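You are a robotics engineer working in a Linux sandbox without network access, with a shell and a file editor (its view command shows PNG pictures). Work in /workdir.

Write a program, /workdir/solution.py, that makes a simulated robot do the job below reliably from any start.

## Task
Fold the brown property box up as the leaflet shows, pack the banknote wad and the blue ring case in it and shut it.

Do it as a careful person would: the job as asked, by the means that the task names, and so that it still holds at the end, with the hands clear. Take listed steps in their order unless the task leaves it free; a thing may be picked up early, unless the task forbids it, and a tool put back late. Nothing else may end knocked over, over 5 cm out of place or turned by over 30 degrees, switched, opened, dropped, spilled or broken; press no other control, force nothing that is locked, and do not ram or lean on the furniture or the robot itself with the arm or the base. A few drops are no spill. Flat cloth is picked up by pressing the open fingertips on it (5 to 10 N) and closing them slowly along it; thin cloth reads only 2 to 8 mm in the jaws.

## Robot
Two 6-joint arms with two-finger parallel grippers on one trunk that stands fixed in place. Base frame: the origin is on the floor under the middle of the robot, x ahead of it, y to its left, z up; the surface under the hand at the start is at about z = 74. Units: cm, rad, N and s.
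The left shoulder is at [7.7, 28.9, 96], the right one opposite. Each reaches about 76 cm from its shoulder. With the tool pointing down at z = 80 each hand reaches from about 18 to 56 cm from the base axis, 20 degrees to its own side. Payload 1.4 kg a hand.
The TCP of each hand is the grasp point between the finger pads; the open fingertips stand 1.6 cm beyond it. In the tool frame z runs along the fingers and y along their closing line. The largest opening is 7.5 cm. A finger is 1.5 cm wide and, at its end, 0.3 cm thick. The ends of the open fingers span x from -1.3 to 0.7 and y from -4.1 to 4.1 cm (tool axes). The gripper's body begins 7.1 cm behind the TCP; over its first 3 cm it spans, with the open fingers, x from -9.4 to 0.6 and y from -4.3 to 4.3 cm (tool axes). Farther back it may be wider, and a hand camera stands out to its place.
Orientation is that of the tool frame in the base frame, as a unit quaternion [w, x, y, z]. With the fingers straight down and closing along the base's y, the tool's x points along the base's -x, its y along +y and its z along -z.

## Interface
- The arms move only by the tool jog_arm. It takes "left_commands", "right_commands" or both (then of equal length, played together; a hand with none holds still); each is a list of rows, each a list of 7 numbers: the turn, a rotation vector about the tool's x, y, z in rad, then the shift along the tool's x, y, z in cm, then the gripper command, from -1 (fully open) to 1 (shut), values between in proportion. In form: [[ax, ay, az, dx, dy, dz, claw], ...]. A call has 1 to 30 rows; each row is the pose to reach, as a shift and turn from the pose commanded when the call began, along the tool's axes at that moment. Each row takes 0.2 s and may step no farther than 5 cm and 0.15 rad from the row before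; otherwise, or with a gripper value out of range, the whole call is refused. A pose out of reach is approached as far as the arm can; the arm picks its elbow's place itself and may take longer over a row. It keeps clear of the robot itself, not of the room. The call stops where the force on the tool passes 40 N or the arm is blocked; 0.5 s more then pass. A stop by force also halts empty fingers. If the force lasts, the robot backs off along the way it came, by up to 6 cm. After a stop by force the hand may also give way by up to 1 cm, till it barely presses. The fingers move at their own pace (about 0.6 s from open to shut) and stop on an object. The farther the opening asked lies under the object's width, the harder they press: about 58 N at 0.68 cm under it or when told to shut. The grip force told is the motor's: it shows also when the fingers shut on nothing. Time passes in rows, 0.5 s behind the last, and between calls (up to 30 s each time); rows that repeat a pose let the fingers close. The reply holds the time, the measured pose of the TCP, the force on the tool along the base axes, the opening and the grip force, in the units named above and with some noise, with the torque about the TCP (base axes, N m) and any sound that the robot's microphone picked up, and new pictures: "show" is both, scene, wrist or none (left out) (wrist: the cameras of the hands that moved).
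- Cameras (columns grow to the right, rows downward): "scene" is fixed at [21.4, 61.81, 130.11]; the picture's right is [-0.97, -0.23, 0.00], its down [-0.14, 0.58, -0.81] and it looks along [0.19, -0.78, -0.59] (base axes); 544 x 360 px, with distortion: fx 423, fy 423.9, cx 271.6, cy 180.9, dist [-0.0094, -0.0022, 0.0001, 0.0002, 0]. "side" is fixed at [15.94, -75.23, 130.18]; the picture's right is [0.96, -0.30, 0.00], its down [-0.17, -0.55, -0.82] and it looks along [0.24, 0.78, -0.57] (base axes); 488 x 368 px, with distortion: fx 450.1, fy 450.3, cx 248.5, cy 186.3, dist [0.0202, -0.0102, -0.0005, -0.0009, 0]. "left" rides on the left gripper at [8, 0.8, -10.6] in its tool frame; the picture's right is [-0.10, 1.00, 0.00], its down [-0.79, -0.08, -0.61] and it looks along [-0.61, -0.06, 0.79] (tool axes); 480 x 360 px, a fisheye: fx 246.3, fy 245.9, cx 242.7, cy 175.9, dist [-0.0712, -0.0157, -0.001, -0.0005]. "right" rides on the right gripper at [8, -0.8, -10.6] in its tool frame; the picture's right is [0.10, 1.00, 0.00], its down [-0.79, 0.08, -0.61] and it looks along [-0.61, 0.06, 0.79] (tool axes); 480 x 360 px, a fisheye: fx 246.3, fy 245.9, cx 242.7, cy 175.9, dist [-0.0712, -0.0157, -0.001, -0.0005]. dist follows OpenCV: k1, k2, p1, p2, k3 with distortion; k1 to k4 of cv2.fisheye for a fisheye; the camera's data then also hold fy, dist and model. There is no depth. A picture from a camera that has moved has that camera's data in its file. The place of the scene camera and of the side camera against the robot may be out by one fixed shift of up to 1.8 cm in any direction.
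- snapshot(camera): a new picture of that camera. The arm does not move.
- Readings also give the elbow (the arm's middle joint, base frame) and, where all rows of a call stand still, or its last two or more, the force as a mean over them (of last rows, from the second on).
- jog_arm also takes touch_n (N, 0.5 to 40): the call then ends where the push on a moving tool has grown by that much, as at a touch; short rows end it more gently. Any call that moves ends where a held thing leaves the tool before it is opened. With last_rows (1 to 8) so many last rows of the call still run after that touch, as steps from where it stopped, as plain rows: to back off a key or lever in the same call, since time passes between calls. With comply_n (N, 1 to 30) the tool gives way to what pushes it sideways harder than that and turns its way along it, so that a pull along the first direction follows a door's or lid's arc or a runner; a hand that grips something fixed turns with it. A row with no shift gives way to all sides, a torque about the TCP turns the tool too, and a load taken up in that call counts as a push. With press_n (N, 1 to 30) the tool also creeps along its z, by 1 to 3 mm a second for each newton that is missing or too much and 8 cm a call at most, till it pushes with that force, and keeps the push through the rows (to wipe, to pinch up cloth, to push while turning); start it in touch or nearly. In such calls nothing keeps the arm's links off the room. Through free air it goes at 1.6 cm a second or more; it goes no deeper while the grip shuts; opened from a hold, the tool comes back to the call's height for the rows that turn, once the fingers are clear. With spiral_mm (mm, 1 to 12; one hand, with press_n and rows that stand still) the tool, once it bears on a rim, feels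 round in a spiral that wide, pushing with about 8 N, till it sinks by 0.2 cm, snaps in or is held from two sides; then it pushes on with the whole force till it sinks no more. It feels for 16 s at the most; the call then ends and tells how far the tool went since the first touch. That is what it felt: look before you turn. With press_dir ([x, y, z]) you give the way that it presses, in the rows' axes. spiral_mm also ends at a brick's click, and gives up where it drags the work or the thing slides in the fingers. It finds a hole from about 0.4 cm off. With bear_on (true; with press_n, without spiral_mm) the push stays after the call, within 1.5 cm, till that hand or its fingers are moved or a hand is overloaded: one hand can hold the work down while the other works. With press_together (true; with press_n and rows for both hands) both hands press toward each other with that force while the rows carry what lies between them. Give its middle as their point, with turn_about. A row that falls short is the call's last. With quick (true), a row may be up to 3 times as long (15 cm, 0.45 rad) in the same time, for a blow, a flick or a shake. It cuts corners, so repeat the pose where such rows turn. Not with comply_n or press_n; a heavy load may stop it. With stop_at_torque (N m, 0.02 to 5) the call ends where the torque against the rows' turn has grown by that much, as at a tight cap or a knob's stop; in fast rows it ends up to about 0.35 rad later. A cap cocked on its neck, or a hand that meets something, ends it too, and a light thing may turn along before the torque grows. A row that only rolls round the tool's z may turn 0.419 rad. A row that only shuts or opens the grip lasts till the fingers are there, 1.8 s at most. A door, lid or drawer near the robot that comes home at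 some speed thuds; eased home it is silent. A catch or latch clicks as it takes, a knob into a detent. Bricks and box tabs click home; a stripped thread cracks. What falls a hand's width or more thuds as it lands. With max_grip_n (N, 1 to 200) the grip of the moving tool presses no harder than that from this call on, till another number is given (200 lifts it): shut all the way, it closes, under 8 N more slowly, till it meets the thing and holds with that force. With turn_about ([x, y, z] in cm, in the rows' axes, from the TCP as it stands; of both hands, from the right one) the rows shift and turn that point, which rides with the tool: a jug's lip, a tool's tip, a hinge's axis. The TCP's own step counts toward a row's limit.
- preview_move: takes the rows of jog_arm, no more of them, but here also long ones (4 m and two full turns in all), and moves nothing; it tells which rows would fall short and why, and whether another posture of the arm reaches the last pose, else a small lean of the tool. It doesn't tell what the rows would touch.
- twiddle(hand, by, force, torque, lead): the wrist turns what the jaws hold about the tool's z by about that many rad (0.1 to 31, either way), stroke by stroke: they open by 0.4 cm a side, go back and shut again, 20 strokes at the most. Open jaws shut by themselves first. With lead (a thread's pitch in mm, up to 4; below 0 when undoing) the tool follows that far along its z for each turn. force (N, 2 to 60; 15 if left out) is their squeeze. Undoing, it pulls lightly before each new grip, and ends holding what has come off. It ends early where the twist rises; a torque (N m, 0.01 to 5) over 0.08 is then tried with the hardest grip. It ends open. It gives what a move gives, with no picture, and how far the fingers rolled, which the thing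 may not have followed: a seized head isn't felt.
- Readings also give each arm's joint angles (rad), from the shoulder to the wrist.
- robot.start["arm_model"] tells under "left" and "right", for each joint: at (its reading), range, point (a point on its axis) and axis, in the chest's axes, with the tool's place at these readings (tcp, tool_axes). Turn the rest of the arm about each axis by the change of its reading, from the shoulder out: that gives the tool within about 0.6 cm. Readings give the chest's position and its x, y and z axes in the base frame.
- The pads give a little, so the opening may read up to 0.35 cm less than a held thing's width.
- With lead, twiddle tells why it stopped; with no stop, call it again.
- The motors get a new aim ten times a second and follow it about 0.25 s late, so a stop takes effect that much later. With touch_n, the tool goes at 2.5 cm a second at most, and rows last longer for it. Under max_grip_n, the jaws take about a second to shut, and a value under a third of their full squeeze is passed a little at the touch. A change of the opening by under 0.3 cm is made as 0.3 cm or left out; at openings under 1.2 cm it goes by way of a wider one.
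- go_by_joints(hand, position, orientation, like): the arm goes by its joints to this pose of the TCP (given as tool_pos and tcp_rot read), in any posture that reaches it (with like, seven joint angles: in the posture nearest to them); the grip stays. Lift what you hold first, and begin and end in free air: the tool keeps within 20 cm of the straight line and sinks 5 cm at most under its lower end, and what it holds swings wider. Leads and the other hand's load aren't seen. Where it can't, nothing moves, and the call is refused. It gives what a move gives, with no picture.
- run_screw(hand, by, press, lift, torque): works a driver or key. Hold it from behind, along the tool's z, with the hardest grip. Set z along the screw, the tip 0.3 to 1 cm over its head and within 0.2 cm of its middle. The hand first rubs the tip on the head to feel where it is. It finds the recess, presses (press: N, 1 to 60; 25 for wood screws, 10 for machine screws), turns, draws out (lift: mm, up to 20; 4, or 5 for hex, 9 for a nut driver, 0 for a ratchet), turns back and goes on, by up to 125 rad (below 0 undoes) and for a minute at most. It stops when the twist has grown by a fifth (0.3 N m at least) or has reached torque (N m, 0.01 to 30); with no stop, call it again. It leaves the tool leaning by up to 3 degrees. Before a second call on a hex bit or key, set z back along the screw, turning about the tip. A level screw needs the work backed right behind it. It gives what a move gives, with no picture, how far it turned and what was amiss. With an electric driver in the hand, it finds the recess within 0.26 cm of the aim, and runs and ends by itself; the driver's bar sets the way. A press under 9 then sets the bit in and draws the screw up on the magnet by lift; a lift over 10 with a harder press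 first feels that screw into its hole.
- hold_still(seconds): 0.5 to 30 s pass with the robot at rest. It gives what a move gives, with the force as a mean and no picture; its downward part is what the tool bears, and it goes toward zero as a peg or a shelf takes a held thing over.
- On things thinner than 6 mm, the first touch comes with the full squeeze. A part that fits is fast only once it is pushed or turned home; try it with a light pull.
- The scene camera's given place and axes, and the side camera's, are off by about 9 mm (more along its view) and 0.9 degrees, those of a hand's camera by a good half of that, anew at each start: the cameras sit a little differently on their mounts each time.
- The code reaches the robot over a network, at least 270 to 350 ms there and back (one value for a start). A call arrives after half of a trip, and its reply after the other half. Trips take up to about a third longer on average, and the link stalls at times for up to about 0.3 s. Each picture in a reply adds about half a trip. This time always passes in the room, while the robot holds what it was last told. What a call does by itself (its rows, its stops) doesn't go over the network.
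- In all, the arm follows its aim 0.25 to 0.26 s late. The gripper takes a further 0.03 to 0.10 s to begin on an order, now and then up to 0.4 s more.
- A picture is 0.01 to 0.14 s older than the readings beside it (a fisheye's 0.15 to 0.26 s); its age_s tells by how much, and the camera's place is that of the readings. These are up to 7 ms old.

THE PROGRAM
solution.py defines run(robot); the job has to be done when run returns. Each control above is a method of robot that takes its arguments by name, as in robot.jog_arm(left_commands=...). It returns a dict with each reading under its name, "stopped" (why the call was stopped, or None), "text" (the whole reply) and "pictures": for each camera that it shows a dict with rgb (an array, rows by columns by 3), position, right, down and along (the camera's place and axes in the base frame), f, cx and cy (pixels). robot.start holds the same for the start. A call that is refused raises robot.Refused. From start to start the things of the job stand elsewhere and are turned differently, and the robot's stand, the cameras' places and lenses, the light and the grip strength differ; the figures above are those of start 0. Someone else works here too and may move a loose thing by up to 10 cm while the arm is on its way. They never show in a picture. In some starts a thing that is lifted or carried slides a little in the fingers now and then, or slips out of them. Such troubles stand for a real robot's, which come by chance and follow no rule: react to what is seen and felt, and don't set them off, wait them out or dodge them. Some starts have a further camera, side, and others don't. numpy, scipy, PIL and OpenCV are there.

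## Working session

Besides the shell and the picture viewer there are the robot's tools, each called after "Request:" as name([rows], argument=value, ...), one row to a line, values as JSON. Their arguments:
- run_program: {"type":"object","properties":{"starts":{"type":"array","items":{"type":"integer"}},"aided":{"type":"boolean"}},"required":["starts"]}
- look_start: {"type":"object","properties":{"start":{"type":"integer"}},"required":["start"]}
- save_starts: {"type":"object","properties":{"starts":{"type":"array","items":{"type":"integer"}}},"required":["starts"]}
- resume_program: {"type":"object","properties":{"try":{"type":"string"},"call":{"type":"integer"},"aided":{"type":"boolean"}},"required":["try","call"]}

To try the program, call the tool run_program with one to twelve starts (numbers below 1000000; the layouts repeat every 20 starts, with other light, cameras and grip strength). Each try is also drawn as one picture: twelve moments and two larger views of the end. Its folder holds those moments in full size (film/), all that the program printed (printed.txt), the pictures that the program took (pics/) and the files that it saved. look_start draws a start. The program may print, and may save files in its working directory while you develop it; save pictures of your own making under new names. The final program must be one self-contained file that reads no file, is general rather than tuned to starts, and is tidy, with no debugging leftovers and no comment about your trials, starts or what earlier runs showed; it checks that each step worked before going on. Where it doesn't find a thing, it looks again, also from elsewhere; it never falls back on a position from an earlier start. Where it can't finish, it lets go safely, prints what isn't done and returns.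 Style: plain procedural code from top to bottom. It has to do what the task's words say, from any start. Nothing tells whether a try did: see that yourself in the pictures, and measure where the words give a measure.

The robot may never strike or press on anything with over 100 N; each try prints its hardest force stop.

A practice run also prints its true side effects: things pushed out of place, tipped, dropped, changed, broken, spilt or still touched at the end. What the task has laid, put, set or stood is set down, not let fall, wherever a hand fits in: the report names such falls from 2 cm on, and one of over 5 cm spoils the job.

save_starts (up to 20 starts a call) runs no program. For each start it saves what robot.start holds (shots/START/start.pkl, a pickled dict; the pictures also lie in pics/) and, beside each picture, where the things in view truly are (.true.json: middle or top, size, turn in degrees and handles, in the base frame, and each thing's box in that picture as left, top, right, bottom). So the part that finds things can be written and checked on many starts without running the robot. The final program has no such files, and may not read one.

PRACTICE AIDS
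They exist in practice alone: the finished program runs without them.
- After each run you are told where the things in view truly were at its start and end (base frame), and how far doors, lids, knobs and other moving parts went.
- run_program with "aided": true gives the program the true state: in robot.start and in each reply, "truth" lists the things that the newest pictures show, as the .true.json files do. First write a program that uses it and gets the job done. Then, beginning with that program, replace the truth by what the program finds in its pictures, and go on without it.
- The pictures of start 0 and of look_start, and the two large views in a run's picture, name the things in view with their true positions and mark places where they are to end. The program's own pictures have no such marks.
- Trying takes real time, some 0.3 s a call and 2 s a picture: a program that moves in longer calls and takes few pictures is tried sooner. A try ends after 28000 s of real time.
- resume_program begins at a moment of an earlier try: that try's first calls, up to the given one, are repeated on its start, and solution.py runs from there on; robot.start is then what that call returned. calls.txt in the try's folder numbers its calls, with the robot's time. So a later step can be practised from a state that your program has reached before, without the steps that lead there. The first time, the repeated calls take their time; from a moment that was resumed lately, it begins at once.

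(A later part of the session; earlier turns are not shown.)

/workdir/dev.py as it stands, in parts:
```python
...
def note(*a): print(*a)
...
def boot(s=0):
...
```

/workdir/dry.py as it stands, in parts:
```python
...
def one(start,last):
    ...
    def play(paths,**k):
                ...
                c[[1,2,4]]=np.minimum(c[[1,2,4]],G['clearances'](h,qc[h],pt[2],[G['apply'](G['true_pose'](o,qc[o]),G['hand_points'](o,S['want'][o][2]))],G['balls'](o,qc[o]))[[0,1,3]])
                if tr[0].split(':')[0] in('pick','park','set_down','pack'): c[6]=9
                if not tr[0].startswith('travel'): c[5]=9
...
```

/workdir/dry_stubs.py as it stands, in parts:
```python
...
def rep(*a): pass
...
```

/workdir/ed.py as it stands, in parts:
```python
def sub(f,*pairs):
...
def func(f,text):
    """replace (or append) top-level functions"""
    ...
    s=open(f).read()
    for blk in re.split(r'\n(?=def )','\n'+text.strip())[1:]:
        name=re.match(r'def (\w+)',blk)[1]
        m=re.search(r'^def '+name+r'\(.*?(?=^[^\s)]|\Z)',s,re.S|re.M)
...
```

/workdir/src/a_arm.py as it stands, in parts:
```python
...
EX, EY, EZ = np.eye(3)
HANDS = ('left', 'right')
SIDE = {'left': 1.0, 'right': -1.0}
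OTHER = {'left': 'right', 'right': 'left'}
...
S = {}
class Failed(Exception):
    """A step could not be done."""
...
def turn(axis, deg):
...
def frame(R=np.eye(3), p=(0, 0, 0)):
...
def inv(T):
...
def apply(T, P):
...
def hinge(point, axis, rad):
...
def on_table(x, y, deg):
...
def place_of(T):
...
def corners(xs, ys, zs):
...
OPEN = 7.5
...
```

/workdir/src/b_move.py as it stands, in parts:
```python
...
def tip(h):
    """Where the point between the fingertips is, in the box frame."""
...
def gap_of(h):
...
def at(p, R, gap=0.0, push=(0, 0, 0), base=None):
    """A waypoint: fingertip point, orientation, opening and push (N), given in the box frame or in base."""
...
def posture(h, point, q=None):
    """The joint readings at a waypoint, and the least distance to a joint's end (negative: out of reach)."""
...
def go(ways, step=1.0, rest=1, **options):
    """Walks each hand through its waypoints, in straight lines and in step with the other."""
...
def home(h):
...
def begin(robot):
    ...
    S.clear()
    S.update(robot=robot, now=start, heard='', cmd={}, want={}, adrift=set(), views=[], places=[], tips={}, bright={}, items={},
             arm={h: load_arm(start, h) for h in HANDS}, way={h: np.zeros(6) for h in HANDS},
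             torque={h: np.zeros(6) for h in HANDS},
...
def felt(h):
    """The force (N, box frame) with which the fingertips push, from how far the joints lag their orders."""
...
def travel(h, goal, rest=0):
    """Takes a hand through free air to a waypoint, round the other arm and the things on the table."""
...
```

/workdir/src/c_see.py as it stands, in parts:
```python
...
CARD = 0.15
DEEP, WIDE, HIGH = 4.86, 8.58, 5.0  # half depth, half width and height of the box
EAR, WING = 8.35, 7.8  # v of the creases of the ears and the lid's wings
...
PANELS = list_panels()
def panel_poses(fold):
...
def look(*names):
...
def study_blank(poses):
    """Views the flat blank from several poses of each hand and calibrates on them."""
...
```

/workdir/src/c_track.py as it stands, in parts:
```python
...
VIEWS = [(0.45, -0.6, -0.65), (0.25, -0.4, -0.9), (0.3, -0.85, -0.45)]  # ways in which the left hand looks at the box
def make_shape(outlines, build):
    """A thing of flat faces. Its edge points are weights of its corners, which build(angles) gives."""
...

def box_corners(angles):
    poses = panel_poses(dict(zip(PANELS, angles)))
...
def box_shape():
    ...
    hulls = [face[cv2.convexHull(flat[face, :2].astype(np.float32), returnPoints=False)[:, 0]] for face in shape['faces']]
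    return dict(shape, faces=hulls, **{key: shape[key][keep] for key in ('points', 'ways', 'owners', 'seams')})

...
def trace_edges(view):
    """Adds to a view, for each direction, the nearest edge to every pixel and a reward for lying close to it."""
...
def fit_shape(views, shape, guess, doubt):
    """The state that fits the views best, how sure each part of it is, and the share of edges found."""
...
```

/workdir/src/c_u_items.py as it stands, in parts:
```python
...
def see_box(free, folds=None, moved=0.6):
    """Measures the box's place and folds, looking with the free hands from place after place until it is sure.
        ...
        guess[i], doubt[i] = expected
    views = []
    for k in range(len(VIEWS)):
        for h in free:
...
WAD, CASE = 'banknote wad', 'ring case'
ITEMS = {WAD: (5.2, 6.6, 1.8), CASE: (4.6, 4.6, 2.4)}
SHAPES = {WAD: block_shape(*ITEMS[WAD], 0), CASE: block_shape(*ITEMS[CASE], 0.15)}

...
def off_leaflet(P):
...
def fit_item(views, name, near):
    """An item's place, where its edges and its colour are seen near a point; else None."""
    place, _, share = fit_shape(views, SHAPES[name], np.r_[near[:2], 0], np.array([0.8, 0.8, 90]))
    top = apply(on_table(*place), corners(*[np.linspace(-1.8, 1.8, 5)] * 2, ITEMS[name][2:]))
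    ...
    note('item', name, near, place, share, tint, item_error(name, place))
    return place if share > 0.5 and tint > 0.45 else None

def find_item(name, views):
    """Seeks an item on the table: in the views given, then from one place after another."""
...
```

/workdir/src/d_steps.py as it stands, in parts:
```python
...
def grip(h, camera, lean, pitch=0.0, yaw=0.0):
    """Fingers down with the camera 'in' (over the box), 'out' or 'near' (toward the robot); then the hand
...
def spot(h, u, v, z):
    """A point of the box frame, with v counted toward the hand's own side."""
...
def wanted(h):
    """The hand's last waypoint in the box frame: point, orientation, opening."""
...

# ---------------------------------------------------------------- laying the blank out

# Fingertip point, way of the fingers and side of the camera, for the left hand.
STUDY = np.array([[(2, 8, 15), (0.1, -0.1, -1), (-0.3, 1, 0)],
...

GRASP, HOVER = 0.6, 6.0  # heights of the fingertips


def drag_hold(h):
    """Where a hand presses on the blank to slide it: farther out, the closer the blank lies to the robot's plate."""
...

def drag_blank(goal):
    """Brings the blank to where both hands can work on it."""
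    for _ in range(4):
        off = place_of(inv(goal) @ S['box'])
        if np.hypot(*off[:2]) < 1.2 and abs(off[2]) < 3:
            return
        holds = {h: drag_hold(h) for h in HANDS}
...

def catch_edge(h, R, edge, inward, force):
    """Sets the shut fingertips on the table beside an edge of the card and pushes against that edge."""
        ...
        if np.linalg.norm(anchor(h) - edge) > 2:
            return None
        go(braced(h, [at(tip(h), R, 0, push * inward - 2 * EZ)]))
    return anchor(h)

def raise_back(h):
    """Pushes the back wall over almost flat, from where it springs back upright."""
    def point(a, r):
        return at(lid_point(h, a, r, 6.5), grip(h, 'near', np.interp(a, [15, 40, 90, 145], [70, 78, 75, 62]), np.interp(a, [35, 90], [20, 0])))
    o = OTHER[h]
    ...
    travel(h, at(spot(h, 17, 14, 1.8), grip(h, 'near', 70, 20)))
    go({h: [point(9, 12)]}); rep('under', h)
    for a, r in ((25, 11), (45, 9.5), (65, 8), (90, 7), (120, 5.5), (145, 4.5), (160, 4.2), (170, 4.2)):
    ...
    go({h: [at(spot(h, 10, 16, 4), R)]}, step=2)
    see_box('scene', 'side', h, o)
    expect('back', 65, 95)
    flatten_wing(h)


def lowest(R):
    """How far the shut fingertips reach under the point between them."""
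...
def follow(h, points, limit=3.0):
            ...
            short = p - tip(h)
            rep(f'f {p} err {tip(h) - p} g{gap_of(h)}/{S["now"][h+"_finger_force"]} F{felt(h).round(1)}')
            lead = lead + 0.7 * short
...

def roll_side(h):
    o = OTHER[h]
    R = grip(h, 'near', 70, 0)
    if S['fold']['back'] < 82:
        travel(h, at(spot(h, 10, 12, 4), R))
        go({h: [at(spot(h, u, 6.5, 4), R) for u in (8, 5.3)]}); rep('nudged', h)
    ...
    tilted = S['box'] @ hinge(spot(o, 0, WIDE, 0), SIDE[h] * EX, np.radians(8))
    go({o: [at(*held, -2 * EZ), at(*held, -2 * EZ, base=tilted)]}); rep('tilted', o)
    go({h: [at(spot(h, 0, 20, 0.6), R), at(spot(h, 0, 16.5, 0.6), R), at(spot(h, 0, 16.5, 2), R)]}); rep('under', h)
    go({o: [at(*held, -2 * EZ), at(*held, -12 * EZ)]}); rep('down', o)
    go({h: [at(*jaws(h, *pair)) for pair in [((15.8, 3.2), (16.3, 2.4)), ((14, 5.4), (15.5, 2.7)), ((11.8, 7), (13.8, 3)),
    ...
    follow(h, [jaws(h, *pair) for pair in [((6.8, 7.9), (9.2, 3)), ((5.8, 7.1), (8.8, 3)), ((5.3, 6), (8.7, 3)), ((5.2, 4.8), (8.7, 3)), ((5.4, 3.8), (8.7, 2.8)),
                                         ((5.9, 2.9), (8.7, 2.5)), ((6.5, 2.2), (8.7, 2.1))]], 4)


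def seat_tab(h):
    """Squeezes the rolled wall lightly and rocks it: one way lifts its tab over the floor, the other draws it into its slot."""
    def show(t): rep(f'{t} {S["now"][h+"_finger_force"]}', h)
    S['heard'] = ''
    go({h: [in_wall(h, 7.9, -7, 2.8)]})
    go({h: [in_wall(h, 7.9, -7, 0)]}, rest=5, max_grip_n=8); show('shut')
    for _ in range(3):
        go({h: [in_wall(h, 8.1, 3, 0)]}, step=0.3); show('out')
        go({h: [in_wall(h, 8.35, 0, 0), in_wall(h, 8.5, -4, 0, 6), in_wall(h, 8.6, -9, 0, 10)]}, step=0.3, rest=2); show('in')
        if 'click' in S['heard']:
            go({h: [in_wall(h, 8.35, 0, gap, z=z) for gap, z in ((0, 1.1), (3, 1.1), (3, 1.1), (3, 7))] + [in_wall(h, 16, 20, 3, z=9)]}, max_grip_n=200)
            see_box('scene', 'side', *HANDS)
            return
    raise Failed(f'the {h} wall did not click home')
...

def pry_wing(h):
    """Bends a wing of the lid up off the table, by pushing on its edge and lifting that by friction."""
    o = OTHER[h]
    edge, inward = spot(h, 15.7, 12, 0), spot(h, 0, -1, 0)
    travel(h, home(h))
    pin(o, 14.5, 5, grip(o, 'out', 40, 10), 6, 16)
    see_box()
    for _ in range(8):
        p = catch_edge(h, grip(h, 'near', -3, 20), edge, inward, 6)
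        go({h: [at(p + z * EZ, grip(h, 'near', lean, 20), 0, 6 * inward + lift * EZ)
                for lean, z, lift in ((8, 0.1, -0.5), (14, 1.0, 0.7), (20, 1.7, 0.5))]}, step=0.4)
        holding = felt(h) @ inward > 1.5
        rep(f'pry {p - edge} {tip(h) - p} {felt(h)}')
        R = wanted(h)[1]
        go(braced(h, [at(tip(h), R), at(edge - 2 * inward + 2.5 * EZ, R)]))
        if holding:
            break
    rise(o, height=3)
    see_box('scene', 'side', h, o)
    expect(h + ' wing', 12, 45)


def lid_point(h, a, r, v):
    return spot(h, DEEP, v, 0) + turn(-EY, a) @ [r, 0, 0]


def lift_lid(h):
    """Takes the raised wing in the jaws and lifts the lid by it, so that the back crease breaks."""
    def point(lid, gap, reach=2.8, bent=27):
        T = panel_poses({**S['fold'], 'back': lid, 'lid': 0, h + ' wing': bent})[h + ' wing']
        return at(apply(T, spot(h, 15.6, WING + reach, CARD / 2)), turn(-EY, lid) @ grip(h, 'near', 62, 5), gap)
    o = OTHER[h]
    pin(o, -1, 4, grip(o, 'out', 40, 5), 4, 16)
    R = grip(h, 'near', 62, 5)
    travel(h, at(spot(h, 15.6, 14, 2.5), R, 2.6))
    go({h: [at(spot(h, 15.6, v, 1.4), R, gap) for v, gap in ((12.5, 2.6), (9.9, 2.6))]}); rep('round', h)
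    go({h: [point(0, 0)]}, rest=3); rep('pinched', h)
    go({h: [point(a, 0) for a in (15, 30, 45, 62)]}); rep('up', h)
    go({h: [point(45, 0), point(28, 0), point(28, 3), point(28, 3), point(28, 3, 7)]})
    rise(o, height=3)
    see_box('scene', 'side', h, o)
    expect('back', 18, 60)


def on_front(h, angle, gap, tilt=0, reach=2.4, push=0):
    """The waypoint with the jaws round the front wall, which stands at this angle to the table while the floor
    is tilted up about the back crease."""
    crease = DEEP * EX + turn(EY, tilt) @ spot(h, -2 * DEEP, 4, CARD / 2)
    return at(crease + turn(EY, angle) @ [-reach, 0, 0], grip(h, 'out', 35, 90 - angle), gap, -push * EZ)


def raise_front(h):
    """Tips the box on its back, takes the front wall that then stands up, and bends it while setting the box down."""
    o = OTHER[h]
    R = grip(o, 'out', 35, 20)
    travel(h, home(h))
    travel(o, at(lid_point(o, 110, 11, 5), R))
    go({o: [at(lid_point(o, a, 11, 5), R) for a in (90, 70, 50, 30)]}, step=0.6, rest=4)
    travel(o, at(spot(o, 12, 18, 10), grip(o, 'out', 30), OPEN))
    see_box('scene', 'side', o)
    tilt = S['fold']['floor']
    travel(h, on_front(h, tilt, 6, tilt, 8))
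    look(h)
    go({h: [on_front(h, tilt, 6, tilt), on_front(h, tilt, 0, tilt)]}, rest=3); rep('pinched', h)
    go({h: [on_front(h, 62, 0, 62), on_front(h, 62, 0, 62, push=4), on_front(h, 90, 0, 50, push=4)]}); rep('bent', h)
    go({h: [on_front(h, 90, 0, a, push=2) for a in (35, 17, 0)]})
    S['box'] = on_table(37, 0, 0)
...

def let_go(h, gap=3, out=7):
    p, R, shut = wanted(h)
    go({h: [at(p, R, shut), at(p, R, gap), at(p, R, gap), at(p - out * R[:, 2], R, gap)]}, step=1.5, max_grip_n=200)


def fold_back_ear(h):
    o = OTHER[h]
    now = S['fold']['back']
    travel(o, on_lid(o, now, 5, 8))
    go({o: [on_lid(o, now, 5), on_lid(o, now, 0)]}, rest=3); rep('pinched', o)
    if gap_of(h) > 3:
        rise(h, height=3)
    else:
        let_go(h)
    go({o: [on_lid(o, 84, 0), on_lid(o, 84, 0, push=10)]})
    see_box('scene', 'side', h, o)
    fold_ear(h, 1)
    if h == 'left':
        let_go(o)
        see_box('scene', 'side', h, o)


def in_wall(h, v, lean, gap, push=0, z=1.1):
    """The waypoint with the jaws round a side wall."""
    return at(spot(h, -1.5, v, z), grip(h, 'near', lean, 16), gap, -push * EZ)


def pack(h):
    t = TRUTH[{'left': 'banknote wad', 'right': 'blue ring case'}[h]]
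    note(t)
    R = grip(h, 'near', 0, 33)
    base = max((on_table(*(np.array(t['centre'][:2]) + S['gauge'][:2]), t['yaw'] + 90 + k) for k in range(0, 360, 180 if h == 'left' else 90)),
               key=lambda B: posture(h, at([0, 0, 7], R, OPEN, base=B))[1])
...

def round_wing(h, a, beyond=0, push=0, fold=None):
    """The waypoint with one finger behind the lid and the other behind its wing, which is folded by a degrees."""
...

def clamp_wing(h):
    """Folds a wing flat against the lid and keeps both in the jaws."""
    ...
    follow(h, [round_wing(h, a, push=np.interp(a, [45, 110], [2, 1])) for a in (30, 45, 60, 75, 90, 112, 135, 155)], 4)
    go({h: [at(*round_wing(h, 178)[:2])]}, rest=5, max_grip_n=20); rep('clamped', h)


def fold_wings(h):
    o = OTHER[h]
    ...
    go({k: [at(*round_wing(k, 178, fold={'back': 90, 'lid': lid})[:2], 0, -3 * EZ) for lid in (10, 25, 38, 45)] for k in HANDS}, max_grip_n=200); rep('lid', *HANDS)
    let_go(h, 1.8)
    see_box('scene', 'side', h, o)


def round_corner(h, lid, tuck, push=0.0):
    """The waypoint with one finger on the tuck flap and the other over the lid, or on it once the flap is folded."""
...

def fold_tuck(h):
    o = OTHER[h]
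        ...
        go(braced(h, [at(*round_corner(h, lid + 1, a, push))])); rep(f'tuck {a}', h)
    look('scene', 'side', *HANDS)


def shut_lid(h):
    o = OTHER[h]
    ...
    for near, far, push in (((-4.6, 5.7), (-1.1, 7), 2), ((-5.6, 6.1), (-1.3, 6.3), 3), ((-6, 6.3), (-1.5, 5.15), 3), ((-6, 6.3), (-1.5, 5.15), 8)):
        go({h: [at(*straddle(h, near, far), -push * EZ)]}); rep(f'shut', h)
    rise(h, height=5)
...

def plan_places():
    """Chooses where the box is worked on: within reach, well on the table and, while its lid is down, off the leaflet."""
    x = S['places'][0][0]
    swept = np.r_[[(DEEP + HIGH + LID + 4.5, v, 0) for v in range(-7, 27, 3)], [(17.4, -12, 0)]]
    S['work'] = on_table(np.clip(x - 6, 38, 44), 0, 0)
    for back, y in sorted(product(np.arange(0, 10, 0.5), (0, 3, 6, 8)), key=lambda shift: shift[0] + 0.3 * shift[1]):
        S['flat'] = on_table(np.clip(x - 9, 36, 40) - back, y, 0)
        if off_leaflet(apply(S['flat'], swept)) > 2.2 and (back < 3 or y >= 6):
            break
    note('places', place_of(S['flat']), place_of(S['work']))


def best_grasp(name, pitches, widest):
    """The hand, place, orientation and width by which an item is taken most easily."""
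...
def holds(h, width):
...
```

View /workdir/m.png

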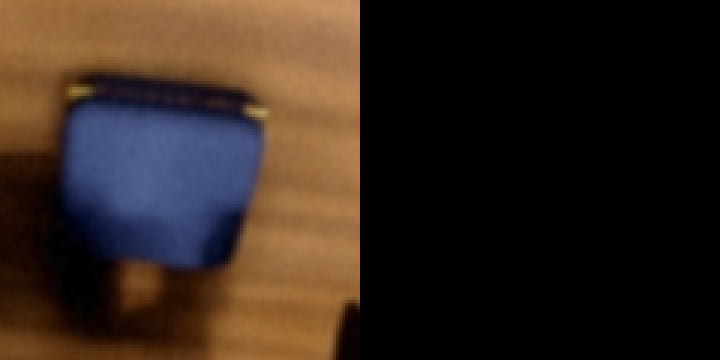

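```bash
cd /workdir && cp -r src old/src_064 && cat > _e.py <<'E'
from ed import *
import re
func('c_track.py','''
def block_shape(length, width, height):
    """A block on the table, less its corners, which may be rounded."""
    block = corners((-length / 2, length / 2), (-width / 2, width / 2), (0, height))
    outlines = [block[face] for face in ([1, 3, 7, 5], [0, 1, 3, 2], [4, 5, 7, 6], [0, 1, 5, 4], [2, 3, 7, 6])]
    shape = make_shape(outlines, lambda angles: np.vstack(outlines))
    return pruned(shape, cdist((shape['points'] @ np.vstack(outlines))[:, :2], block[:, :2]).min(1) > 0.5)
''')
sub('c_track.py',"    return dict(shape, faces=hulls, **{key: shape[key][keep] for key in ('points', 'ways', 'owners', 'seams')})","    return pruned(dict(shape, faces=hulls), keep)",
"def box_corners","""def pruned(shape, keep):
    return dict(shape, **{key: shape[key][keep] for key in ('points', 'ways', 'owners', 'seams')})


def box_corners""")
sub('c_u_items.py',"{WAD: block_shape(*ITEMS[WAD], 0), CASE: block_shape(*ITEMS[CASE], 0.15)}","{name: block_shape(*size) for name, size in ITEMS.items()}",
"""seen near a point; else None.\"\"\"
    place, _, share = fit_shape(views, SHAPES[name], np.r_[near[:2], 0], np.array([0.8, 0.8, 90]))""",
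"""seen near a point or a place; else None.\"\"\"
    place, _, share = fit_shape(views, SHAPES[name], np.r_[near, 0][:3], np.array([0.8, 0.8, 90 if len(near) < 3 else 10]))""",
"share > 0.5 and tint > 0.45","share > 0.6 and tint > 0.2 and share + 0.2 * tint > 0.82")
s=open('src/d_steps.py').read()
F={re.match(r'def (\w+)',b)[1]:re.split(r'\n(?=[^\s)])',b)[0].rstrip()+'\n\n\n' for b in re.split(r'\n(?=def )',s)[1:]}
def head(t): return f'# ---------------------------------------------------------------- {t}\n\n'
def use(*n): return ''.join(F[k] for k in n)
STUDY=s[s.index('# Fingertip point, way'):s.index('GRASP, HOVER')]
out=head('hand poses and holds')+use('grip','spot','wanted','anchor','lowest','landing','braced','follow','rise')+'''def let_go(h, gap=3, out=7):
    """Opens the jaws to the gap and draws them back."""
    p, R, shut = wanted(h)
    gap = max(gap, shut)
    S['hold'][h] = None
    go({h: [at(p, R, shut), at(p, R, gap), at(p, R, gap), at(p - out * R[:, 2], R, gap)]}, step=1.5, max_grip_n=200)


def release(h):
    """Ends the hold that a hand has on the box, if any."""
    if S['hold'][h] == 'pin':
        S['hold'][h] = None
        rise(h, height=3)
    elif S['hold'][h]:
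        let_go(h, 1.6 if S['hold'][h] == 'wing' else 3)


def pin(h, u, v, R, gap, force):
    """Holds the card down on the table with the fingertips."""
    release(h)
    p = spot(h, u, v, CARD)
    travel(h, at(p + 3 * EZ, R, gap))
    go({h: landing(p, R, gap, force)}, step=2)
    S['hold'][h] = 'pin'


def expect(name, low, high):
    if not low <= S['fold'][name] <= high:
        raise Failed(f'the {name} crease stands at {S["fold"][name]:.0f} degrees')


'''+head('picking up and setting down')+'''GRASP, HOVER = 0.6, 5.0  # heights of the fingertips


'''+use('best_grasp','holds')+'''def look_at_item(name):
    """Looks at an item from close by, and seeks it anew if it is not where it was. Tells whether it was there."""
    x, y, _ = S['items'][name]
    h = 'left' if y > 0 else 'right'
    dx, dy, _ = [x, y, 0] - S['arm'][h]['point'][0]
    travel(h, at([-5, 0, 12], grip(h, 'near', 0, 25), OPEN, base=on_table(x, y, np.degrees(np.arctan2(dy, dx)))), rest=2)
    place = fit_item([trace_edges(look(h)[0])], name, S['items'][name])
    if place is None:
        find_item(name, look(*S['slip']))
    else:
        S['items'][name] = place
    return place is not None or np.hypot(*S['items'][name][:2] - [x, y]) < 0.7


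def pick(name, pitches=(33,), widest=6):
    """Takes an item by its sides and lifts it a little. Gives the hand, its orientation and the width held."""
    for _ in range(8):
        if not look_at_item(name):
            continue
        h, base, R, width = best_grasp(name, pitches, widest)
        travel(h, at(HOVER * EZ, R, OPEN, base=base))
        go({h: [at(GRASP * EZ, R, OPEN, base=base)]})
        go({h: [at(GRASP * EZ, R, 0, base=base)]}, rest=5, max_grip_n=20); rep('grip', h)
        if holds(h, width):
            go({h: [at((GRASP + 1.2) * EZ, R, 0, base=base)]})
            return h, R, width
        go({h: [at(z * EZ, R, OPEN, base=base) for z in (GRASP, HOVER)]}, step=2, max_grip_n=200)
    raise Failed(f'the {name} could not be picked up')


def set_down(h, base, R, width, height):
    """Lowers what the hand holds, lets go of it and rises."""
    go({h: [at(GRASP * EZ, R, 0, base=base)]})
    gap = max(width, gap_of(h)) + 0.8
    go({h: [at(GRASP * EZ, R, gap, base=base)]}, rest=3)
    go({h: [at(height * EZ, R, gap, base=base)]}, step=2, max_grip_n=200)


def put_aside(name, h, R, width):
    """Sets the item that a hand holds where the hands do not pass while they fold the box."""
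    goal = on_table(45, SIDE[h] * 39.5, 0 if width < 6 else -SIDE[h] * 45)
    go({h: [at((GRASP + 1.2) * EZ, R, 0, base=goal)]}, step=2)
    set_down(h, goal, R, width, HOVER)
    S['items'][name] = place_of(goal) + [0, 0, 90 * (width < 6)]


def park(name):
    for _ in range(5):
        if abs(S['items'][name][1]) > 37.5:
            return
        h, R, width = pick(name, (0, 15, 33, 45), 7)
        put_aside(name, h, R, width)
        look_at_item(name)
        travel(h, home(h))
    raise Failed(f'the {name} could not be set aside')


def pack(name):
    """Sets an item down in its own half of the box."""
    v = 2.9 if name == WAD else -3.3
    for _ in range(5):
        h, R, width = pick(name)
        beside = spot(h, -1, 18, GRASP + 1.2)
        go({h: [at(beside, R)]}, step=2)
        see_box([OTHER[h]])
        travel(OTHER[h], home(OTHER[h]))
        way = [at(p, R) for p in (beside, beside + 5.6 * EZ, (-1, v, 7.4), (0, v, 7))]
        if holds(h, width):
            go({h: way}, step=2)
            look(h)  # dev
        if holds(h, width):
            go({h: [at((0, v, GRASP), R)]}); rep('down', h)
            if tip(h)[2] > GRASP + 1:
                go({h: way[::-1]}, step=2)
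                put_aside(name, h, R, width)
                continue
            set_down(h, S['box'] @ frame(p=v * EY), R, width, 9)
            del S['items'][name]
            travel(h, home(h))
            return
        rise(h, height=4)
    raise Failed(f'the {name} could not be set in the box')


'''+head('laying the blank out')+STUDY+use('plan_places','drag_hold','slide')+'''def lies_at(goal, slack=1.0):
    off = place_of(inv(goal) @ S['box'])
    return np.hypot(*off[:2]) < 1.2 * slack and abs(off[2]) < 3 * slack


'''+F['drag_blank'].replace("""        off = place_of(inv(goal) @ S['box'])
        if np.hypot(*off[:2]) < 1.2 and abs(off[2]) < 3:
""","        if lies_at(goal):\n").replace('holds','points')+use('lay_out')+head('the back wall')+use('catch_edge')+'''def pry_wing(h):
    """Bends a wing of the lid up off the table, by pushing on its edge and lifting that by friction."""
    o = OTHER[h]
    edge, inward = spot(h, 15.7, 12, 0), spot(h, 0, -1, 0)
    if not lies_at(S['flat'], 2):
        drag_blank(S['flat'])
    travel(h, home(h))
    pin(o, 14.5, 5, grip(o, 'out', 40, 10), 6, 16)
    see_box([h])
    if not lies_at(S['flat'], 2):
        raise Failed('the flat box has moved')
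    for _ in range(10):
        p = catch_edge(h, grip(h, 'near', -3, 20), edge, inward, 6)
        go({h: [at(p + z * EZ, grip(h, 'near', lean, 20), 0, 6 * inward + lift * EZ)
                for lean, z, lift in ((8, 0.1, -0.5), (14, 1.0, 0.7), (20, 1.7, 0.5))]}, step=0.4)
        lifted = felt(h) @ inward > 1.5
        rep(f'pry {p - edge} {tip(h) - p} {felt(h)}')
        R = wanted(h)[1]
        go(braced(h, [at(tip(h), R), at(edge - 2 * inward + 2.5 * EZ, R)]))
        if lifted:
            break
    see_box([h], {h + ' wing': (15, 12)})
    expect(h + ' wing', 11, 60)


'''+use('lid_point')+'''def lift_lid(h):
    """Takes the raised wing in the jaws and lifts the lid by it, so that the back crease breaks."""
    def point(lid, gap, reach=2.8):
        T = panel_poses({**S['fold'], 'back': lid, 'lid': 0, h + ' wing': 27})[h + ' wing']
        return at(apply(T, spot(h, 15.6, WING + reach, CARD / 2)), turn(-EY, lid) @ grip(h, 'near', 62, 5), gap)
    o = OTHER[h]
    if S['fold'][h + ' wing'] < 11:
        pry_wing(h)
    R = grip(h, 'near', 62, 5)
    travel(h, at(spot(h, 15.6, 14, 2.5), R, 2.6))
    pin(o, -1, 4, grip(o, 'out', 40, 5), 4, 16)
    go({h: [at(spot(h, 15.6, v, 1.4), R, 2.6) for v in (12.5, 9.9)]})
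    go({h: [point(0, 0)]}, rest=3); rep('pinched', h)
    go({h: [point(a, 0) for a in (15, 30, 45, 62)]}); rep('up', h)
    go({h: [point(45, 0), point(28, 0), point(28, 3), point(28, 3), point(28, 3, 7)]})
    see_box([h], {'back': (26, 12), h + ' wing': (22, 8)})
    expect('back', 16, 60)


def raise_back(h):
    """Pushes the back wall over almost flat, from where it springs back upright."""
    def point(a, r):
        R = grip(h, 'near', np.interp(a, [15, 40, 90, 145], [70, 78, 75, 62]), np.interp(a, [35, 90], [20, 0]))
        return at(lid_point(h, a, r, 6.5), R)
    o = OTHER[h]
    pin(o, 0, 16.5, grip(o, 'out', 41), 7, 18)
    travel(h, at(spot(h, 17, 14, 1.8), grip(h, 'near', 70, 20)))
    go({h: [point(a, r) for a, r in ((9, 12), (25, 11), (45, 9.5), (65, 8), (90, 7), (120, 5.5), (145, 4.5), (170, 4.2))]}, step=0.8)
    p, R, _ = wanted(h)
    go({h: [at(p, R, 0, -3 * EZ)]}); rep('press', h)
    go({h: [at(lid_point(h, a, r, 6.5), R) for a, r in ((160, 4.2), (120, 4.2), (90, 4.2), (60, 4.2), (30, 5.5))]}, step=0.6)
    go({h: [at(spot(h, 10, 16, 4), R)]}, step=2)
    see_box([h], {'back': (80, 20), h + ' wing': (26, 10)})
    expect('back', 65, 100)


def flatten_wing(h):
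    """Bends the pried wing back into the plane of the lid, out of the way of the side wall."""
    lid = panel_poses(S['fold'])['lid']

    def point(a, r, gap):
        Q = lid[:3, :3] @ turn(EY, 90) @ turn(SIDE[h] * EZ, a)
        return at(apply(lid, spot(h, 15, WING, 0)) + Q @ spot(h, 0, r, 0), Q @ grip(h, 'out', 30), gap)
    if not S['hold'][OTHER[h]]:
        pin(OTHER[h], 0, 16.5, grip(OTHER[h], 'out', 41), 7, 18)
    bent = S['fold'][h + ' wing']
    travel(h, point(bent, 6, 4))
    go({h: [point(bent, 2.7, 4), point(bent, 2.7, 0)]}, rest=2)
    go({h: [point(a, 2.7, 0) for a in (0, -15, -27)]}, rest=2); rep('turned')
    go({h: [point(-15, 2.7, 0), point(-5, 2.7, 0), point(-5, 2.7, 4), point(-5, 2.7, 4), point(-5, 7, 4)]})
    see_box([h], {h + ' wing': (0, 12), 'back': (S['fold']['back'], 6)})
    expect(h + ' wing', -25, 12)


'''+use('on_lid')+'''def hold_lid(h, angle, goal=None):
    """Takes the upright lid in the jaws, slides the box to a goal and holds it down with the lid at the angle."""
    now = S['fold']['back'] + 0.45 * S['fold']['lid']
    if S['hold'][h] != 'lid':
        release(h)
        travel(h, on_lid(h, now, 5, 8))
        go({h: [on_lid(h, now, 5), on_lid(h, now, 0)]}, rest=3); rep('pinched', h)
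        S['hold'][h] = 'lid'
    release(OTHER[h])
    go({h: [on_lid(h, angle, 0)]}, rest=0)
    if goal is not None:
        S['box'] = goal
    go({h: [on_lid(h, angle, 0), on_lid(h, angle, 0, push=10)]})
    see_box([OTHER[h]], {'back': (angle, 6)}, 1.0)


'''+head('the front wall and the ears')+use('on_front')+'''def tip_back(h):
    """Pushes the lid down on the table, so that the floor stands up with the front wall on top."""
    if not lies_at(S['flat'], 2):
        hold_lid(h, 84, S['flat'])
    release(h)
    R = grip(h, 'out', 35, 20)
    travel(OTHER[h], home(OTHER[h]))
    travel(h, at(lid_point(h, 110, 11, 5), R))
    go({h: [at(lid_point(h, a, 11, 5), R) for a in (90, 70, 50, 30)]}, step=0.6, rest=4)
    go({h: [at(spot(h, 14, 14, 10), R)]}, step=2)
    see_box([h], {'floor': (85, 36), 'back': (85, 10)}, 1.5)
    expect('floor', 65, 105)


def raise_front(h):
    """Takes the front wall of the box that lies on its back, and bends it while setting the box down again."""
    if S['fold']['floor'] < 65:
        tip_back(OTHER[h])
    tilt, start = S['fold']['floor'], place_of(S['box'])
    travel(OTHER[h], home(OTHER[h]))
    travel(h, on_front(h, tilt, 6, tilt, 8))
    go({h: [on_front(h, tilt, 6, tilt), on_front(h, tilt, 0, tilt)]}, rest=3); rep('pinched', h)
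    S['hold'][h] = 'front'
    go({h: [on_front(h, 62, 0, 62), on_front(h, 62, 0, 62, push=4), on_front(h, 90, 0, 50, push=4)]}); rep('bent', h)
    way = []
    for a, part in ((35, 0.5), (17, 1), (0, 1)):
        S['box'] = on_table(*start + part * (place_of(S['work']) - start))
        way.append(on_front(h, 90, 0, a, push=1))
    go({h: way + [on_front(h, 80, 0), on_front(h, 80, 0, push=12)]}); rep('down', h)
    see_box([OTHER[h]], {'floor': (0, 1), 'front': (80, 8), 'back': (85, 8)}, 1.5)
    expect('front', 65, 100)


def hold_front(h, angle):
    """Takes the front wall in the jaws, stands it at the angle and holds the box down by it, in its working place."""
    now = S['fold']['front']
    if S['hold'][h] != 'front':
        release(h)
        travel(h, on_front(h, now, 4.5, reach=7.5))
        go({h: [on_front(h, now, 4.5), on_front(h, now, 0)]}, rest=3); rep('pinched', h)
        S['hold'][h] = 'front'
        release(OTHER[h])
    p, R, _ = wanted(h)
    T = hinge((-DEEP, 0, 0), EY, np.radians(angle - now))
    if not lies_at(S['work'], 1.5):
        go({h: [at(p, R)]}, rest=0)
        S['box'] = S['work']
    go({h: [at(apply(T, p), T[:3, :3] @ R), at(apply(T, p), T[:3, :3] @ R, 0, -12 * EZ)]})
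    see_box([OTHER[h]], {'front': (angle, 6), 'back': (S['fold']['back'], 5)}, 1.0)


def fold_ear(h, wall):
    """Sweeps an ear of the 'back' or 'front' wall inward, far enough for it to spring back square."""
    name, end = f'{h} {wall} ear', 1 if wall == 'back' else -1
    crease = spot(h, end * (DEEP + 0.2), EAR, 2.0 if end > 0 else 1.6)

    def point(a, more=0):
        if end > 0:
            R = grip(h, 'near', *(np.interp(a, [20, 90, 140], ends) for ends in ((60, 55, 42), (0, 5, 35), (0, 25, 42))))
        else:
            R = grip(h, 'out', np.interp(a, [40, 150], [35, 40]), np.interp(a, [40, 150], [8, -10]))
        r = np.interp(a, [40, 90], [3.6, 3.3]) + more
        return crease + r * spot(h, -end * np.sin(np.radians(a)), np.cos(np.radians(a)), 0), R
    if wall == 'back':
        hold_lid(OTHER[h], 84, on_table(max(35, S['flat'][0, 3]), S['flat'][1, 3] / 2, 0))
    else:
        hold_front(OTHER[h], 80)
    first = S['fold'][name] - 35
    travel(h, at(*point(first, 2)))
    go({h: [at(*point(a)) for a in (first, -30, -10, 15) if a >= first]})
    follow(h, [point(a) for a in (40, 65, 90, 115, 135, 150, 162, 168) if a > first], 2); rep('swept', h)
    go({h: [at(*point(a)) for a in (140, 110, 80, 60)] + [at(*point(50, 2.5))]})
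    see_box([h], {name: (96, 25)})
    expect(name, 78, 125)


'''+head('the side walls')+use('jaws','in_wall','seat_tab','roll_side')+head('the lid')+use('round_wing','clamp_wing','fold_wings','round_corner','fold_tuck','straddle','on_top','shut_lid')
open('src/d_steps.py','w').write(out)
sub('b_move.py',"items={},","items={},\n             hold=dict.fromkeys(HANDS),")
sub('d_steps.py',"            return None\n        go(braced","            break\n        go(braced",
"""            rep(f'f {p} err {tip(h) - p} g{gap_of(h)}/{S["now"][h+"_finger_force"]} F{felt(h).round(1)}')""","""            rep(f'f {p.round(1)} err {(tip(h) - p).round(1)} g{gap_of(h)} F{felt(h).round()}')""",
"""    def show(t): rep(f'{t} {S["now"][h+"_finger_force"]}', h)\n""","","; show('shut')","; rep('f shut', h)","; show('out')","; rep('f out', h)","; show('in')","; rep('in', h)",
"""            see_box('scene', 'side', *HANDS)
""","""            see_box([h], {f'{h} {name}': (90, 3) for name in ('outer', 'top', 'inner', 'front ear', 'back ear')})
""",
"""def roll_side(h):
    o = OTHER[h]
""",'''def roll_side(h):
    """Gets the fingers under a side flap, stands it up and rolls it over the ears until its tab is home."""
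    o = OTHER[h]
    hold_front(o, 88)
''',"((6.5, 2.2), (8.7, 2.1))]], 4)\n","((6.5, 2.2), (8.7, 2.1))]], 4); rep('rolled', h)\n    seat_tab(h)\n",
"; rep('tilted', o)","","; rep('under', h)","","; rep('down', o)","",
"rep('clamped', h)\n","rep('clamped', h)\n    S['hold'][h] = 'wing'\n",
"""    now = S['fold']['back']
    travel(o, on_lid(o, now, 5, 8))
    go({o: [on_lid(o, now, 5), on_lid(o, now, 0)]}, rest=3); rep('pinched', o)
    go({o: [on_lid(o, now, 0, push=10)]})
    see_box('scene', 'side', h, o)
""","    hold_lid(o, 88, S['work'])\n",
"""    let_go(o)
    see_box('scene', 'side', h, o)
    clamp_wing(o)""","""    release(o)
    see_box([o], {h + ' wing': (170, 3), 'lid': (0, 8)})
    clamp_wing(o)""",
"""    let_go(h, 1.8)
    see_box('scene', 'side', h, o)
""","""    let_go(h, 1.8)
    see_box([h], {h + ' wing': (103, 12), o + ' wing': (170, 3), 'lid': (45, 10)}, 1.0)
""",
"""    see_box('scene', 'side', h, o)
    lid = S['fold']['lid'] +""","""    see_box([h], {'lid': (45, 8)}, 1.0)
    lid = S['fold']['lid'] +""",
"    look('scene', 'side', *HANDS)\n","",
"""    see_box('scene', 'side', h, o)
    for h in HANDS:
        travel(h, home(h))
    S['now'] = S['robot'].hold_still(seconds=20)
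    see_box('scene', 'side', h, o)
""","""    see_box(HANDS, {'lid': (88, 18), 'tuck': (88, 4), h + ' wing': (103, 4), o + ' wing': (103, 4)}, 1.0)
    expect('lid', 85, 100)
""")
sub('c_u_items.py',"""    views = []
    for k in range(len(VIEWS)):""","""    S['fold'], views = dict(zip(PANELS, guess[3:])), []
    for k in range(len(VIEWS)):""")
open('src/y_exp.py','w').write('''def clear_hands():
    for h in HANDS:
        release(h)
    for h in HANDS:
        travel(h, home(h))


STAGES = [('find', lay_out), ('park', lambda: [park(n) for n in ITEMS]), ('drag', lambda: drag_blank(S['flat'])), ('study', lambda: study_blank(STUDY)),
          ('lid', lambda: lift_lid('left')), ('back', lambda: raise_back('left')), ('flatten', lambda: flatten_wing('left')),
          ('bear', lambda: fold_ear('right', 'back')), ('bear2', lambda: fold_ear('left', 'back')), ('front', lambda: raise_front('left')),
          ('ear', lambda: fold_ear('right', 'front')), ('ear2', lambda: fold_ear('left', 'front')),
          ('roll', lambda: roll_side('left')), ('roll2', lambda: roll_side('right')), ('pack', lambda: (clear_hands(), pack(WAD))), ('pack2', lambda: pack(CASE)),
          ('wings', lambda: fold_wings('left')), ('tuck', lambda: fold_tuck('left')), ('shut', lambda: shut_lid('left')), ('clear', clear_hands), ('end', None)]
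''')
E
python3 _e.py; sed -i "s/'pick','park','set_down','pack'/'pick','put_aside','set_down','pack'/" dry.py;  export OMP_NUM_THREADS=1 OPENBLAS_NUM_THREADS=1; time ./dry.py 15,16,1,13 end
```

```text
room*10,arm,slab,table,hand,box,things
== 15 moves,rows [292, 2787]
== 16 moves,rows [83, 874]
commands:287 < play:8 < go:342 < flatten_wing:1464 < <lambda>:1724 Failed('the left hand cannot reach [48. 10. 84.]')
== 1 moves,rows [300, 2812]
== 13 moves,rows [300, 2786]
real	0m58.179s
user	1m38.482s
sys	0m0.530s
```

```bash
cd /workdir && cat > t.py <<'E'
from dev import *
boot(16);S['box']=on_table(41,0,0);h='left'
for back in (72,80,90,97):
  for lean in (15,30,45):
    lid=panel_poses({**S['fold'],'back':back})['lid']
    def point(a, r, gap):
        Q = lid[:3, :3] @ turn(EY, 90) @ turn(SIDE[h] * EZ, a)
        return at(apply(lid, spot(h, 15, WING, 0)) + Q @ spot(h, 0, r, 0), Q @ grip(h, 'out', lean), gap)
    print(back,lean,np.array([posture(h,point(a,2.7,0))[1] for a in (26,0,-15,-27)]))
E
python3 t.py
```

```text
72 15 [-1. -1. -1. -1.]
72 30 [ 0.45 -0.05 -1.   -1.  ]
72 45 [ 0.86  0.21 -1.   -1.  ]
80 15 [ 0.35  0.17  0.02 -0.17]
80 30 [ 0.73  0.37  0.07 -1.  ]
80 45 [ 0.94  0.53  0.05 -1.  ]
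90 15 [0.7  0.56 0.45 0.36]
90 30 [1.05 0.72 0.48 0.28]
90 45 [1.   0.78 0.44 0.12]
97 15 [0.92 0.78 0.68 0.49]
97 30 [1.05 0.9  0.59 0.36]
97 45 [0.81 0.81 0.47 0.19]
```

```bash
cd /workdir && cat > _e.py <<'E'
from ed import *
func('d_steps.py','''
def flatten_wing(h):
    """Bends the pried wing back into the plane of the lid, out of the way of the side wall."""
    def point(back, a, r, gap):
        wing = panel_poses({**S['fold'], 'back': back, h + ' wing': a})[h + ' wing']
        return at(apply(wing, spot(h, 15, WING + r, 0)), turn(SIDE[h] * EZ, a) @ grip(h, 'out', 30), gap)
    if not S['hold'][OTHER[h]]:
        pin(OTHER[h], 0, 16.5, grip(OTHER[h], 'out', 41), 7, 18)
    back, bent = S['fold']['back'], S['fold'][h + ' wing']
    travel(h, point(back, bent, 6, 4.5))
    go({h: [point(back, bent, 2.7, 4.5), point(back, bent, 2.7, 1.5), point(88, bent, 2.7, 1.5), point(88, bent, 2.7, 0)]}, rest=2)
    go({h: [point(88, a, 2.7, 0) for a in (0, -15, -27)]}, rest=2); rep('turned')
    go({h: [point(88, *rest) for rest in ((-15, 2.7, 0), (-5, 2.7, 0), (-5, 2.7, 4), (-5, 2.7, 4), (-5, 7, 4))]})
    see_box([h], {h + ' wing': (0, 12), 'back': (84, 6)})
    expect(h + ' wing', -25, 12)
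''')
E
python3 _e.py; export OMP_NUM_THREADS=1 OPENBLAS_NUM_THREADS=1; ./dry.py 16,5 end; ./build.py - end
```

```text
room*10,arm,slab,table,hand,box,things
== 16 moves,rows [297, 2792]
== 5 moves,rows [303, 2821]
r travel:449<fold_ear:1567 [ 4.4 12.5  2.4  1.2 10.2  3.4 -1. ]
r fold_ear:1568 [ 4.5 10.8  7.9  1.2  9.   9.  -0.6]
```

```bash
cd /workdir && cat > _e.py <<'E'
from ed import *
func('d_steps.py','''
def plan_places():
    """Chooses where the box is worked on: within reach and well on the table, which begins some way before the blank."""
    x = S['places'][0][0]
    near = np.clip(x - 9, 36, 40)
    S['flat'] = clear_place(near, [(24.5, v, 0) for v in range(-7, 27, 3)] + [(18, -12, 0)])
    S['upright'] = clear_place(near, [(18.5, v, 0) for v in range(-24, 25, 3)])
    S['work'] = on_table(np.clip(x - 6, 38, 44), 0, 0)
    note('places', place_of(S['flat']), place_of(S['upright']), place_of(S['work']))
''')
sub('d_steps.py',"def plan_places",'''def clear_place(x, swept):
    """The place nearest to (x, 0) at which these points of the box frame keep off the leaflet."""
    shifts = [(back, y) for back, y in product(np.arange(0, 9.5, 0.5), (0, 3, 6, 8)) if back < 3 or y >= 6]
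    for back, y in sorted(shifts, key=lambda shift: shift[0] + 0.3 * shift[1]):
        place = on_table(x - back, y, 0)
        if off_leaflet(apply(place, swept)) > 1.5:
            break
    return place


def plan_places''',"on_table(max(35, S['flat'][0, 3]), S['flat'][1, 3] / 2, 0)","S['upright']")
E
python3 _e.py; export OMP_NUM_THREADS=1 OPENBLAS_NUM_THREADS=1; N="places,tight route" ./dry.py 0,3,5,12,15,18,7,14 end; ./build.py - end
```

```text
room*10,arm,slab,table,hand,box,things
== 0 moves,rows [292, 2753]
[0] places [32.  6.  0.] [35.5  0.   0. ] [38.  0.  0.]
== 3 moves,rows [290, 2741]
[0] places [30.5  6.   0. ] [33.5  3.   0. ] [38.  0.  0.]
== 5 moves,rows [303, 2812]
l fold_ear:1578 [1.1 6.1 0.8 1.2 4.1 9.  6.1]
[0] places [29.5  6.   0. ] [32.  6.  0.] [38.  0.  0.]
== 12 moves,rows [300, 2835]
[0] places [31.  6.  0.] [33.  6.  0.] [38.  0.  0.]
== 15 moves,rows [292, 2793]
[0] places [27.5  6.   0. ] [33.5  0.   0. ] [38.  0.  0.]
== 18 moves,rows [303, 2817]
[0] places [30.5  6.   0. ] [36.  0.  0.] [38.  0.  0.]
== 7 moves,rows [297, 2791]
[0] places [40.  0.  0.] [40.  0.  0.] [43.49  0.    0.  ]
== 14 moves,rows [292, 2802]
[0] places [31.  6.  0.] [36.  0.  0.] [38.  0.  0.]
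```

Request:
run_program(starts=[2,13], aided=true)

```text
start 2: the program ran to its end; ended at 354 s after 167 calls; force stops 0; side effects: property box lid is still touched; picture: runs/065_start2/film.png
truly, at the start (base frame, cm): brown property box middle [42.1, -11.2, 74.1], turned -115.0 degrees; banknote wad middle [58.1, 13.2, 74.9], turned 170.0 degrees; brown property box inside top [42.5, -11.4, 74.2], turned -115.0 degrees; blue ring case middle [55.9, -44.2, 75.2], turned 71.0 degrees; brown property box right inner wall middle [35.2, -26.2, 74.1], turned to -0.0 degrees (shut 90.0, open 0.0); brown property box right wall top middle [36.3, -23.8, 74.1], turned to -0.0 degrees (shut 90.0, open 0.0); brown property box right outer wall middle [37.5, -21.3, 74.1], turned to -0.0 degrees (shut 90.0, open 0.0); brown property box right front ear middle [31.2, -17.7, 74.1], turned to -0.0 degrees (shut 90.0, open 0.0); brown property box right back ear middle [44.3, -23.7, 74.1], turned to 0.0 degrees (shut 90.0, open 0.0)
truly, at the end (base frame, cm): brown property box middle [35.7, 0.8, 74.1], turned -92.0 degrees; banknote wad middle [44.6, 40.0, 74.9], turned 136.0 degrees; brown property box inside top [36.1, 0.8, 74.2], turned -92.0 degrees; blue ring case middle [55.9, -44.2, 75.2], turned 71.0 degrees; brown property box right lid wing middle [50.2, -9.1, 74.1], turned to 0.2 degrees (shut 90.0, open 0.0); brown property box lid middle [50.3, 0.4, 74.1], turned to 0.1 degrees (shut 90.0, open 0.0); brown property box right back ear middle [42.6, -9.8, 74.1], turned to 0.2 degrees (shut 90.0, open 0.0); brown property box back wall middle [43.1, 0.6, 74.1], turned to -0.1 degrees (shut 90.0, open 0.0); brown property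 box tuck flap middle [57.2, 0.2, 74.1], turned to 0.0 degrees (shut 90.0, open 0.0); brown property box right outer wall middle [35.4, -10.3, 74.1], turned to 0.0 degrees (shut 90.0, open 0.0); brown property box left lid wing middle [50.7, 10.0, 74.1], turned to 0.1 degrees (shut 90.0, open 0.0); brown property box left front ear middle [28.8, 11.4, 74.1], turned to 0.0 degrees (shut 90.0, open 0.0); brown property box right wall top middle [35.3, -13.0, 74.1], turned to 0.1 degrees (shut 90.0, open 0.0); brown property box left outer wall middle [36.0, 11.9, 74.1], turned to -0.0 degrees (shut 90.0, open 0.0); brown property box left wall top middle [36.1, 14.6, 74.1], turned to 0.1 degrees (shut 90.0, open 0.0); brown property box right inner wall middle [35.3, -15.7, 74.1], turned to -0.0 degrees (shut 90.0, open 0.0)
truly, parts that move: brown property box right inner wall turns from 90 (shut) to 0 (open) degrees: -0 at the start, -0 to -0 on the way, -0 at the end; brown property box right wall top turns from 90 (shut) to 0 (open) degrees: -0 at the start, -0 to 0.1 on the way, 0.1 at the end; brown property box right outer wall turns from 90 (shut) to 0 (open) degrees: -0 at the start, -0 to -0 on the way, 0 at the end; brown property box right front ear turns from 90 (shut) to 0 (open) degrees: -0 at the start, -0 to -0 on the way, 0 at the end; brown property box right back ear turns from 90 (shut) to 0 (open) degrees: 0 at the start, 0 to 0.2 on the way, 0.2 at the end; brown property box front wall turns from 90 (shut) to 0 (open) degrees: 0 at the start, 0 to 0 on the way, 0 at the end; brown property box back wall turns from 90 (shut) to 0 (open) degrees: -0 at the start, -0.1 to -0 on the way, -0.1 at the end; brown property box left front ear turns from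 90 (shut) to 0 (open) degrees: -0 at the start, -0 to -0 on the way, 0 at the end

start 13: the program ran to its end; ended at 73 s after 37 calls; force stops 0; side effects: none; picture: runs/065_start13/film.png
truly, at the start (base frame, cm): brown property box middle [31.1, -2.1, 74.1], turned -105.0 degrees; banknote wad middle [44.8, 27.8, 74.9], turned 92.0 degrees; brown property box inside top [31.5, -2.2, 74.2], turned -105.0 degrees; blue ring case middle [43.9, -28.7, 75.2], turned 85.0 degrees; brown property box right back ear middle [35.4, -14.0, 74.1], turned to 0.0 degrees (shut 90.0, open 0.0); brown property box right lid wing middle [42.9, -15.1, 74.1], turned to 0.0 degrees (shut 90.0, open 0.0); brown property box right inner wall middle [26.9, -18.0, 74.1], turned to -0.0 degrees (shut 90.0, open 0.0); brown property box right wall top middle [27.6, -15.5, 74.1], turned to -0.0 degrees (shut 90.0, open 0.0); brown property box right outer wall middle [28.3, -12.8, 74.1], turned to -0.0 degrees (shut 90.0, open 0.0); brown property box left front ear middle [26.8, 9.8, 74.1], turned to -0.0 degrees (shut 90.0, open 0.0); brown property box left outer wall middle [33.9, 8.7, 74.1], turned to -0.0 degrees (shut 90.0, open 0.0); brown property box left wall top middle [34.6, 11.3, 74.1], turned to -0.0 degrees (shut 90.0, open 0.0); brown property box back wall middle [38.2, -3.9, 74.1], turned to -0.0 degrees (shut 90.0, open 0.0); brown property box lid middle [45.2, -5.8, 74.1], turned to -0.0 degrees (shut 90.0, open 0.0); brown property box front wall middle [24.0, -0.2, 74.1], turned to 0.0 degrees (shut 90.0, open 0.0); brown property box left inner wall middle [35.3, 13.9, 74.1], turned to -0.0 degrees (shut 90.0, open 0.0)
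truly, at the end (base frame, cm): brown property box middle [31.1, -2.1, 74.1], turned -105.0 degrees; banknote wad middle [39.5, 32.4, 74.9], turned 91.0 degrees; brown property box inside top [31.5, -2.2, 74.2], turned -105.0 degrees; blue ring case middle [43.9, -28.7, 75.2], turned 85.0 degrees; brown property box right inner wall middle [26.9, -18.0, 74.1], turned to -0.0 degrees (shut 90.0, open 0.0); brown property box right wall top middle [27.6, -15.5, 74.1], turned to -0.0 degrees (shut 90.0, open 0.0); brown property box right outer wall middle [28.3, -12.8, 74.1], turned to -0.0 degrees (shut 90.0, open 0.0); brown property box right front ear middle [21.5, -10.3, 74.1], turned to -0.0 degrees (shut 90.0, open 0.0); brown property box right back ear middle [35.4, -14.0, 74.1], turned to 0.0 degrees (shut 90.0, open 0.0); brown property box left inner wall middle [35.3, 13.9, 74.1], turned to -0.0 degrees (shut 90.0, open 0.0); brown property box left wall top middle [34.6, 11.3, 74.1], turned to -0.0 degrees (shut 90.0, open 0.0); brown property box right lid wing middle [42.9, -15.1, 74.1], turned to 0.0 degrees (shut 90.0, open 0.0); brown property box left outer wall middle [33.9, 8.7, 74.1], turned to -0.0 degrees (shut 90.0, open 0.0); brown property box front wall middle [24.0, -0.2, 74.1], turned to 0.0 degrees (shut 90.0, open 0.0); brown property box back wall middle [38.2, -3.9, 74.1], turned to -0.0 degrees (shut 90.0, open 0.0); brown property box left front ear middle [26.8, 9.8, 74.1], turned to -0.0 degrees (shut 90.0, open 0.0)
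truly, parts that move: brown property box right back ear turns from 90 (shut) to 0 (open) degrees: 0 at the start, 0 to 0 on the way, 0 at the end; brown property box right lid wing turns from 90 (shut) to 0 (open) degrees: 0 at the start, 0 to 0 on the way, 0 at the end; brown property box right inner wall turns from 90 (shut) to 0 (open) degrees: -0 at the start, -0 to -0 on the way, -0 at the end; brown property box right wall top turns from 90 (shut) to 0 (open) degrees: -0 at the start, -0 to -0 on the way, -0 at the end; brown property box right outer wall turns from 90 (shut) to 0 (open) degrees: -0 at the start, -0 to -0 on the way, -0 at the end; brown property box left front ear turns from 90 (shut) to 0 (open) degrees: -0 at the start, -0 to -0 on the way, -0 at the end; brown property box left outer wall turns from 90 (shut) to 0 (open) degrees: -0 at the start, -0 to -0 on the way, -0 at the end; brown property box left wall top turns from 90 (shut) to 0 (open) degrees: -0 at the start, -0 to -0 on the way, -0 at the end
```

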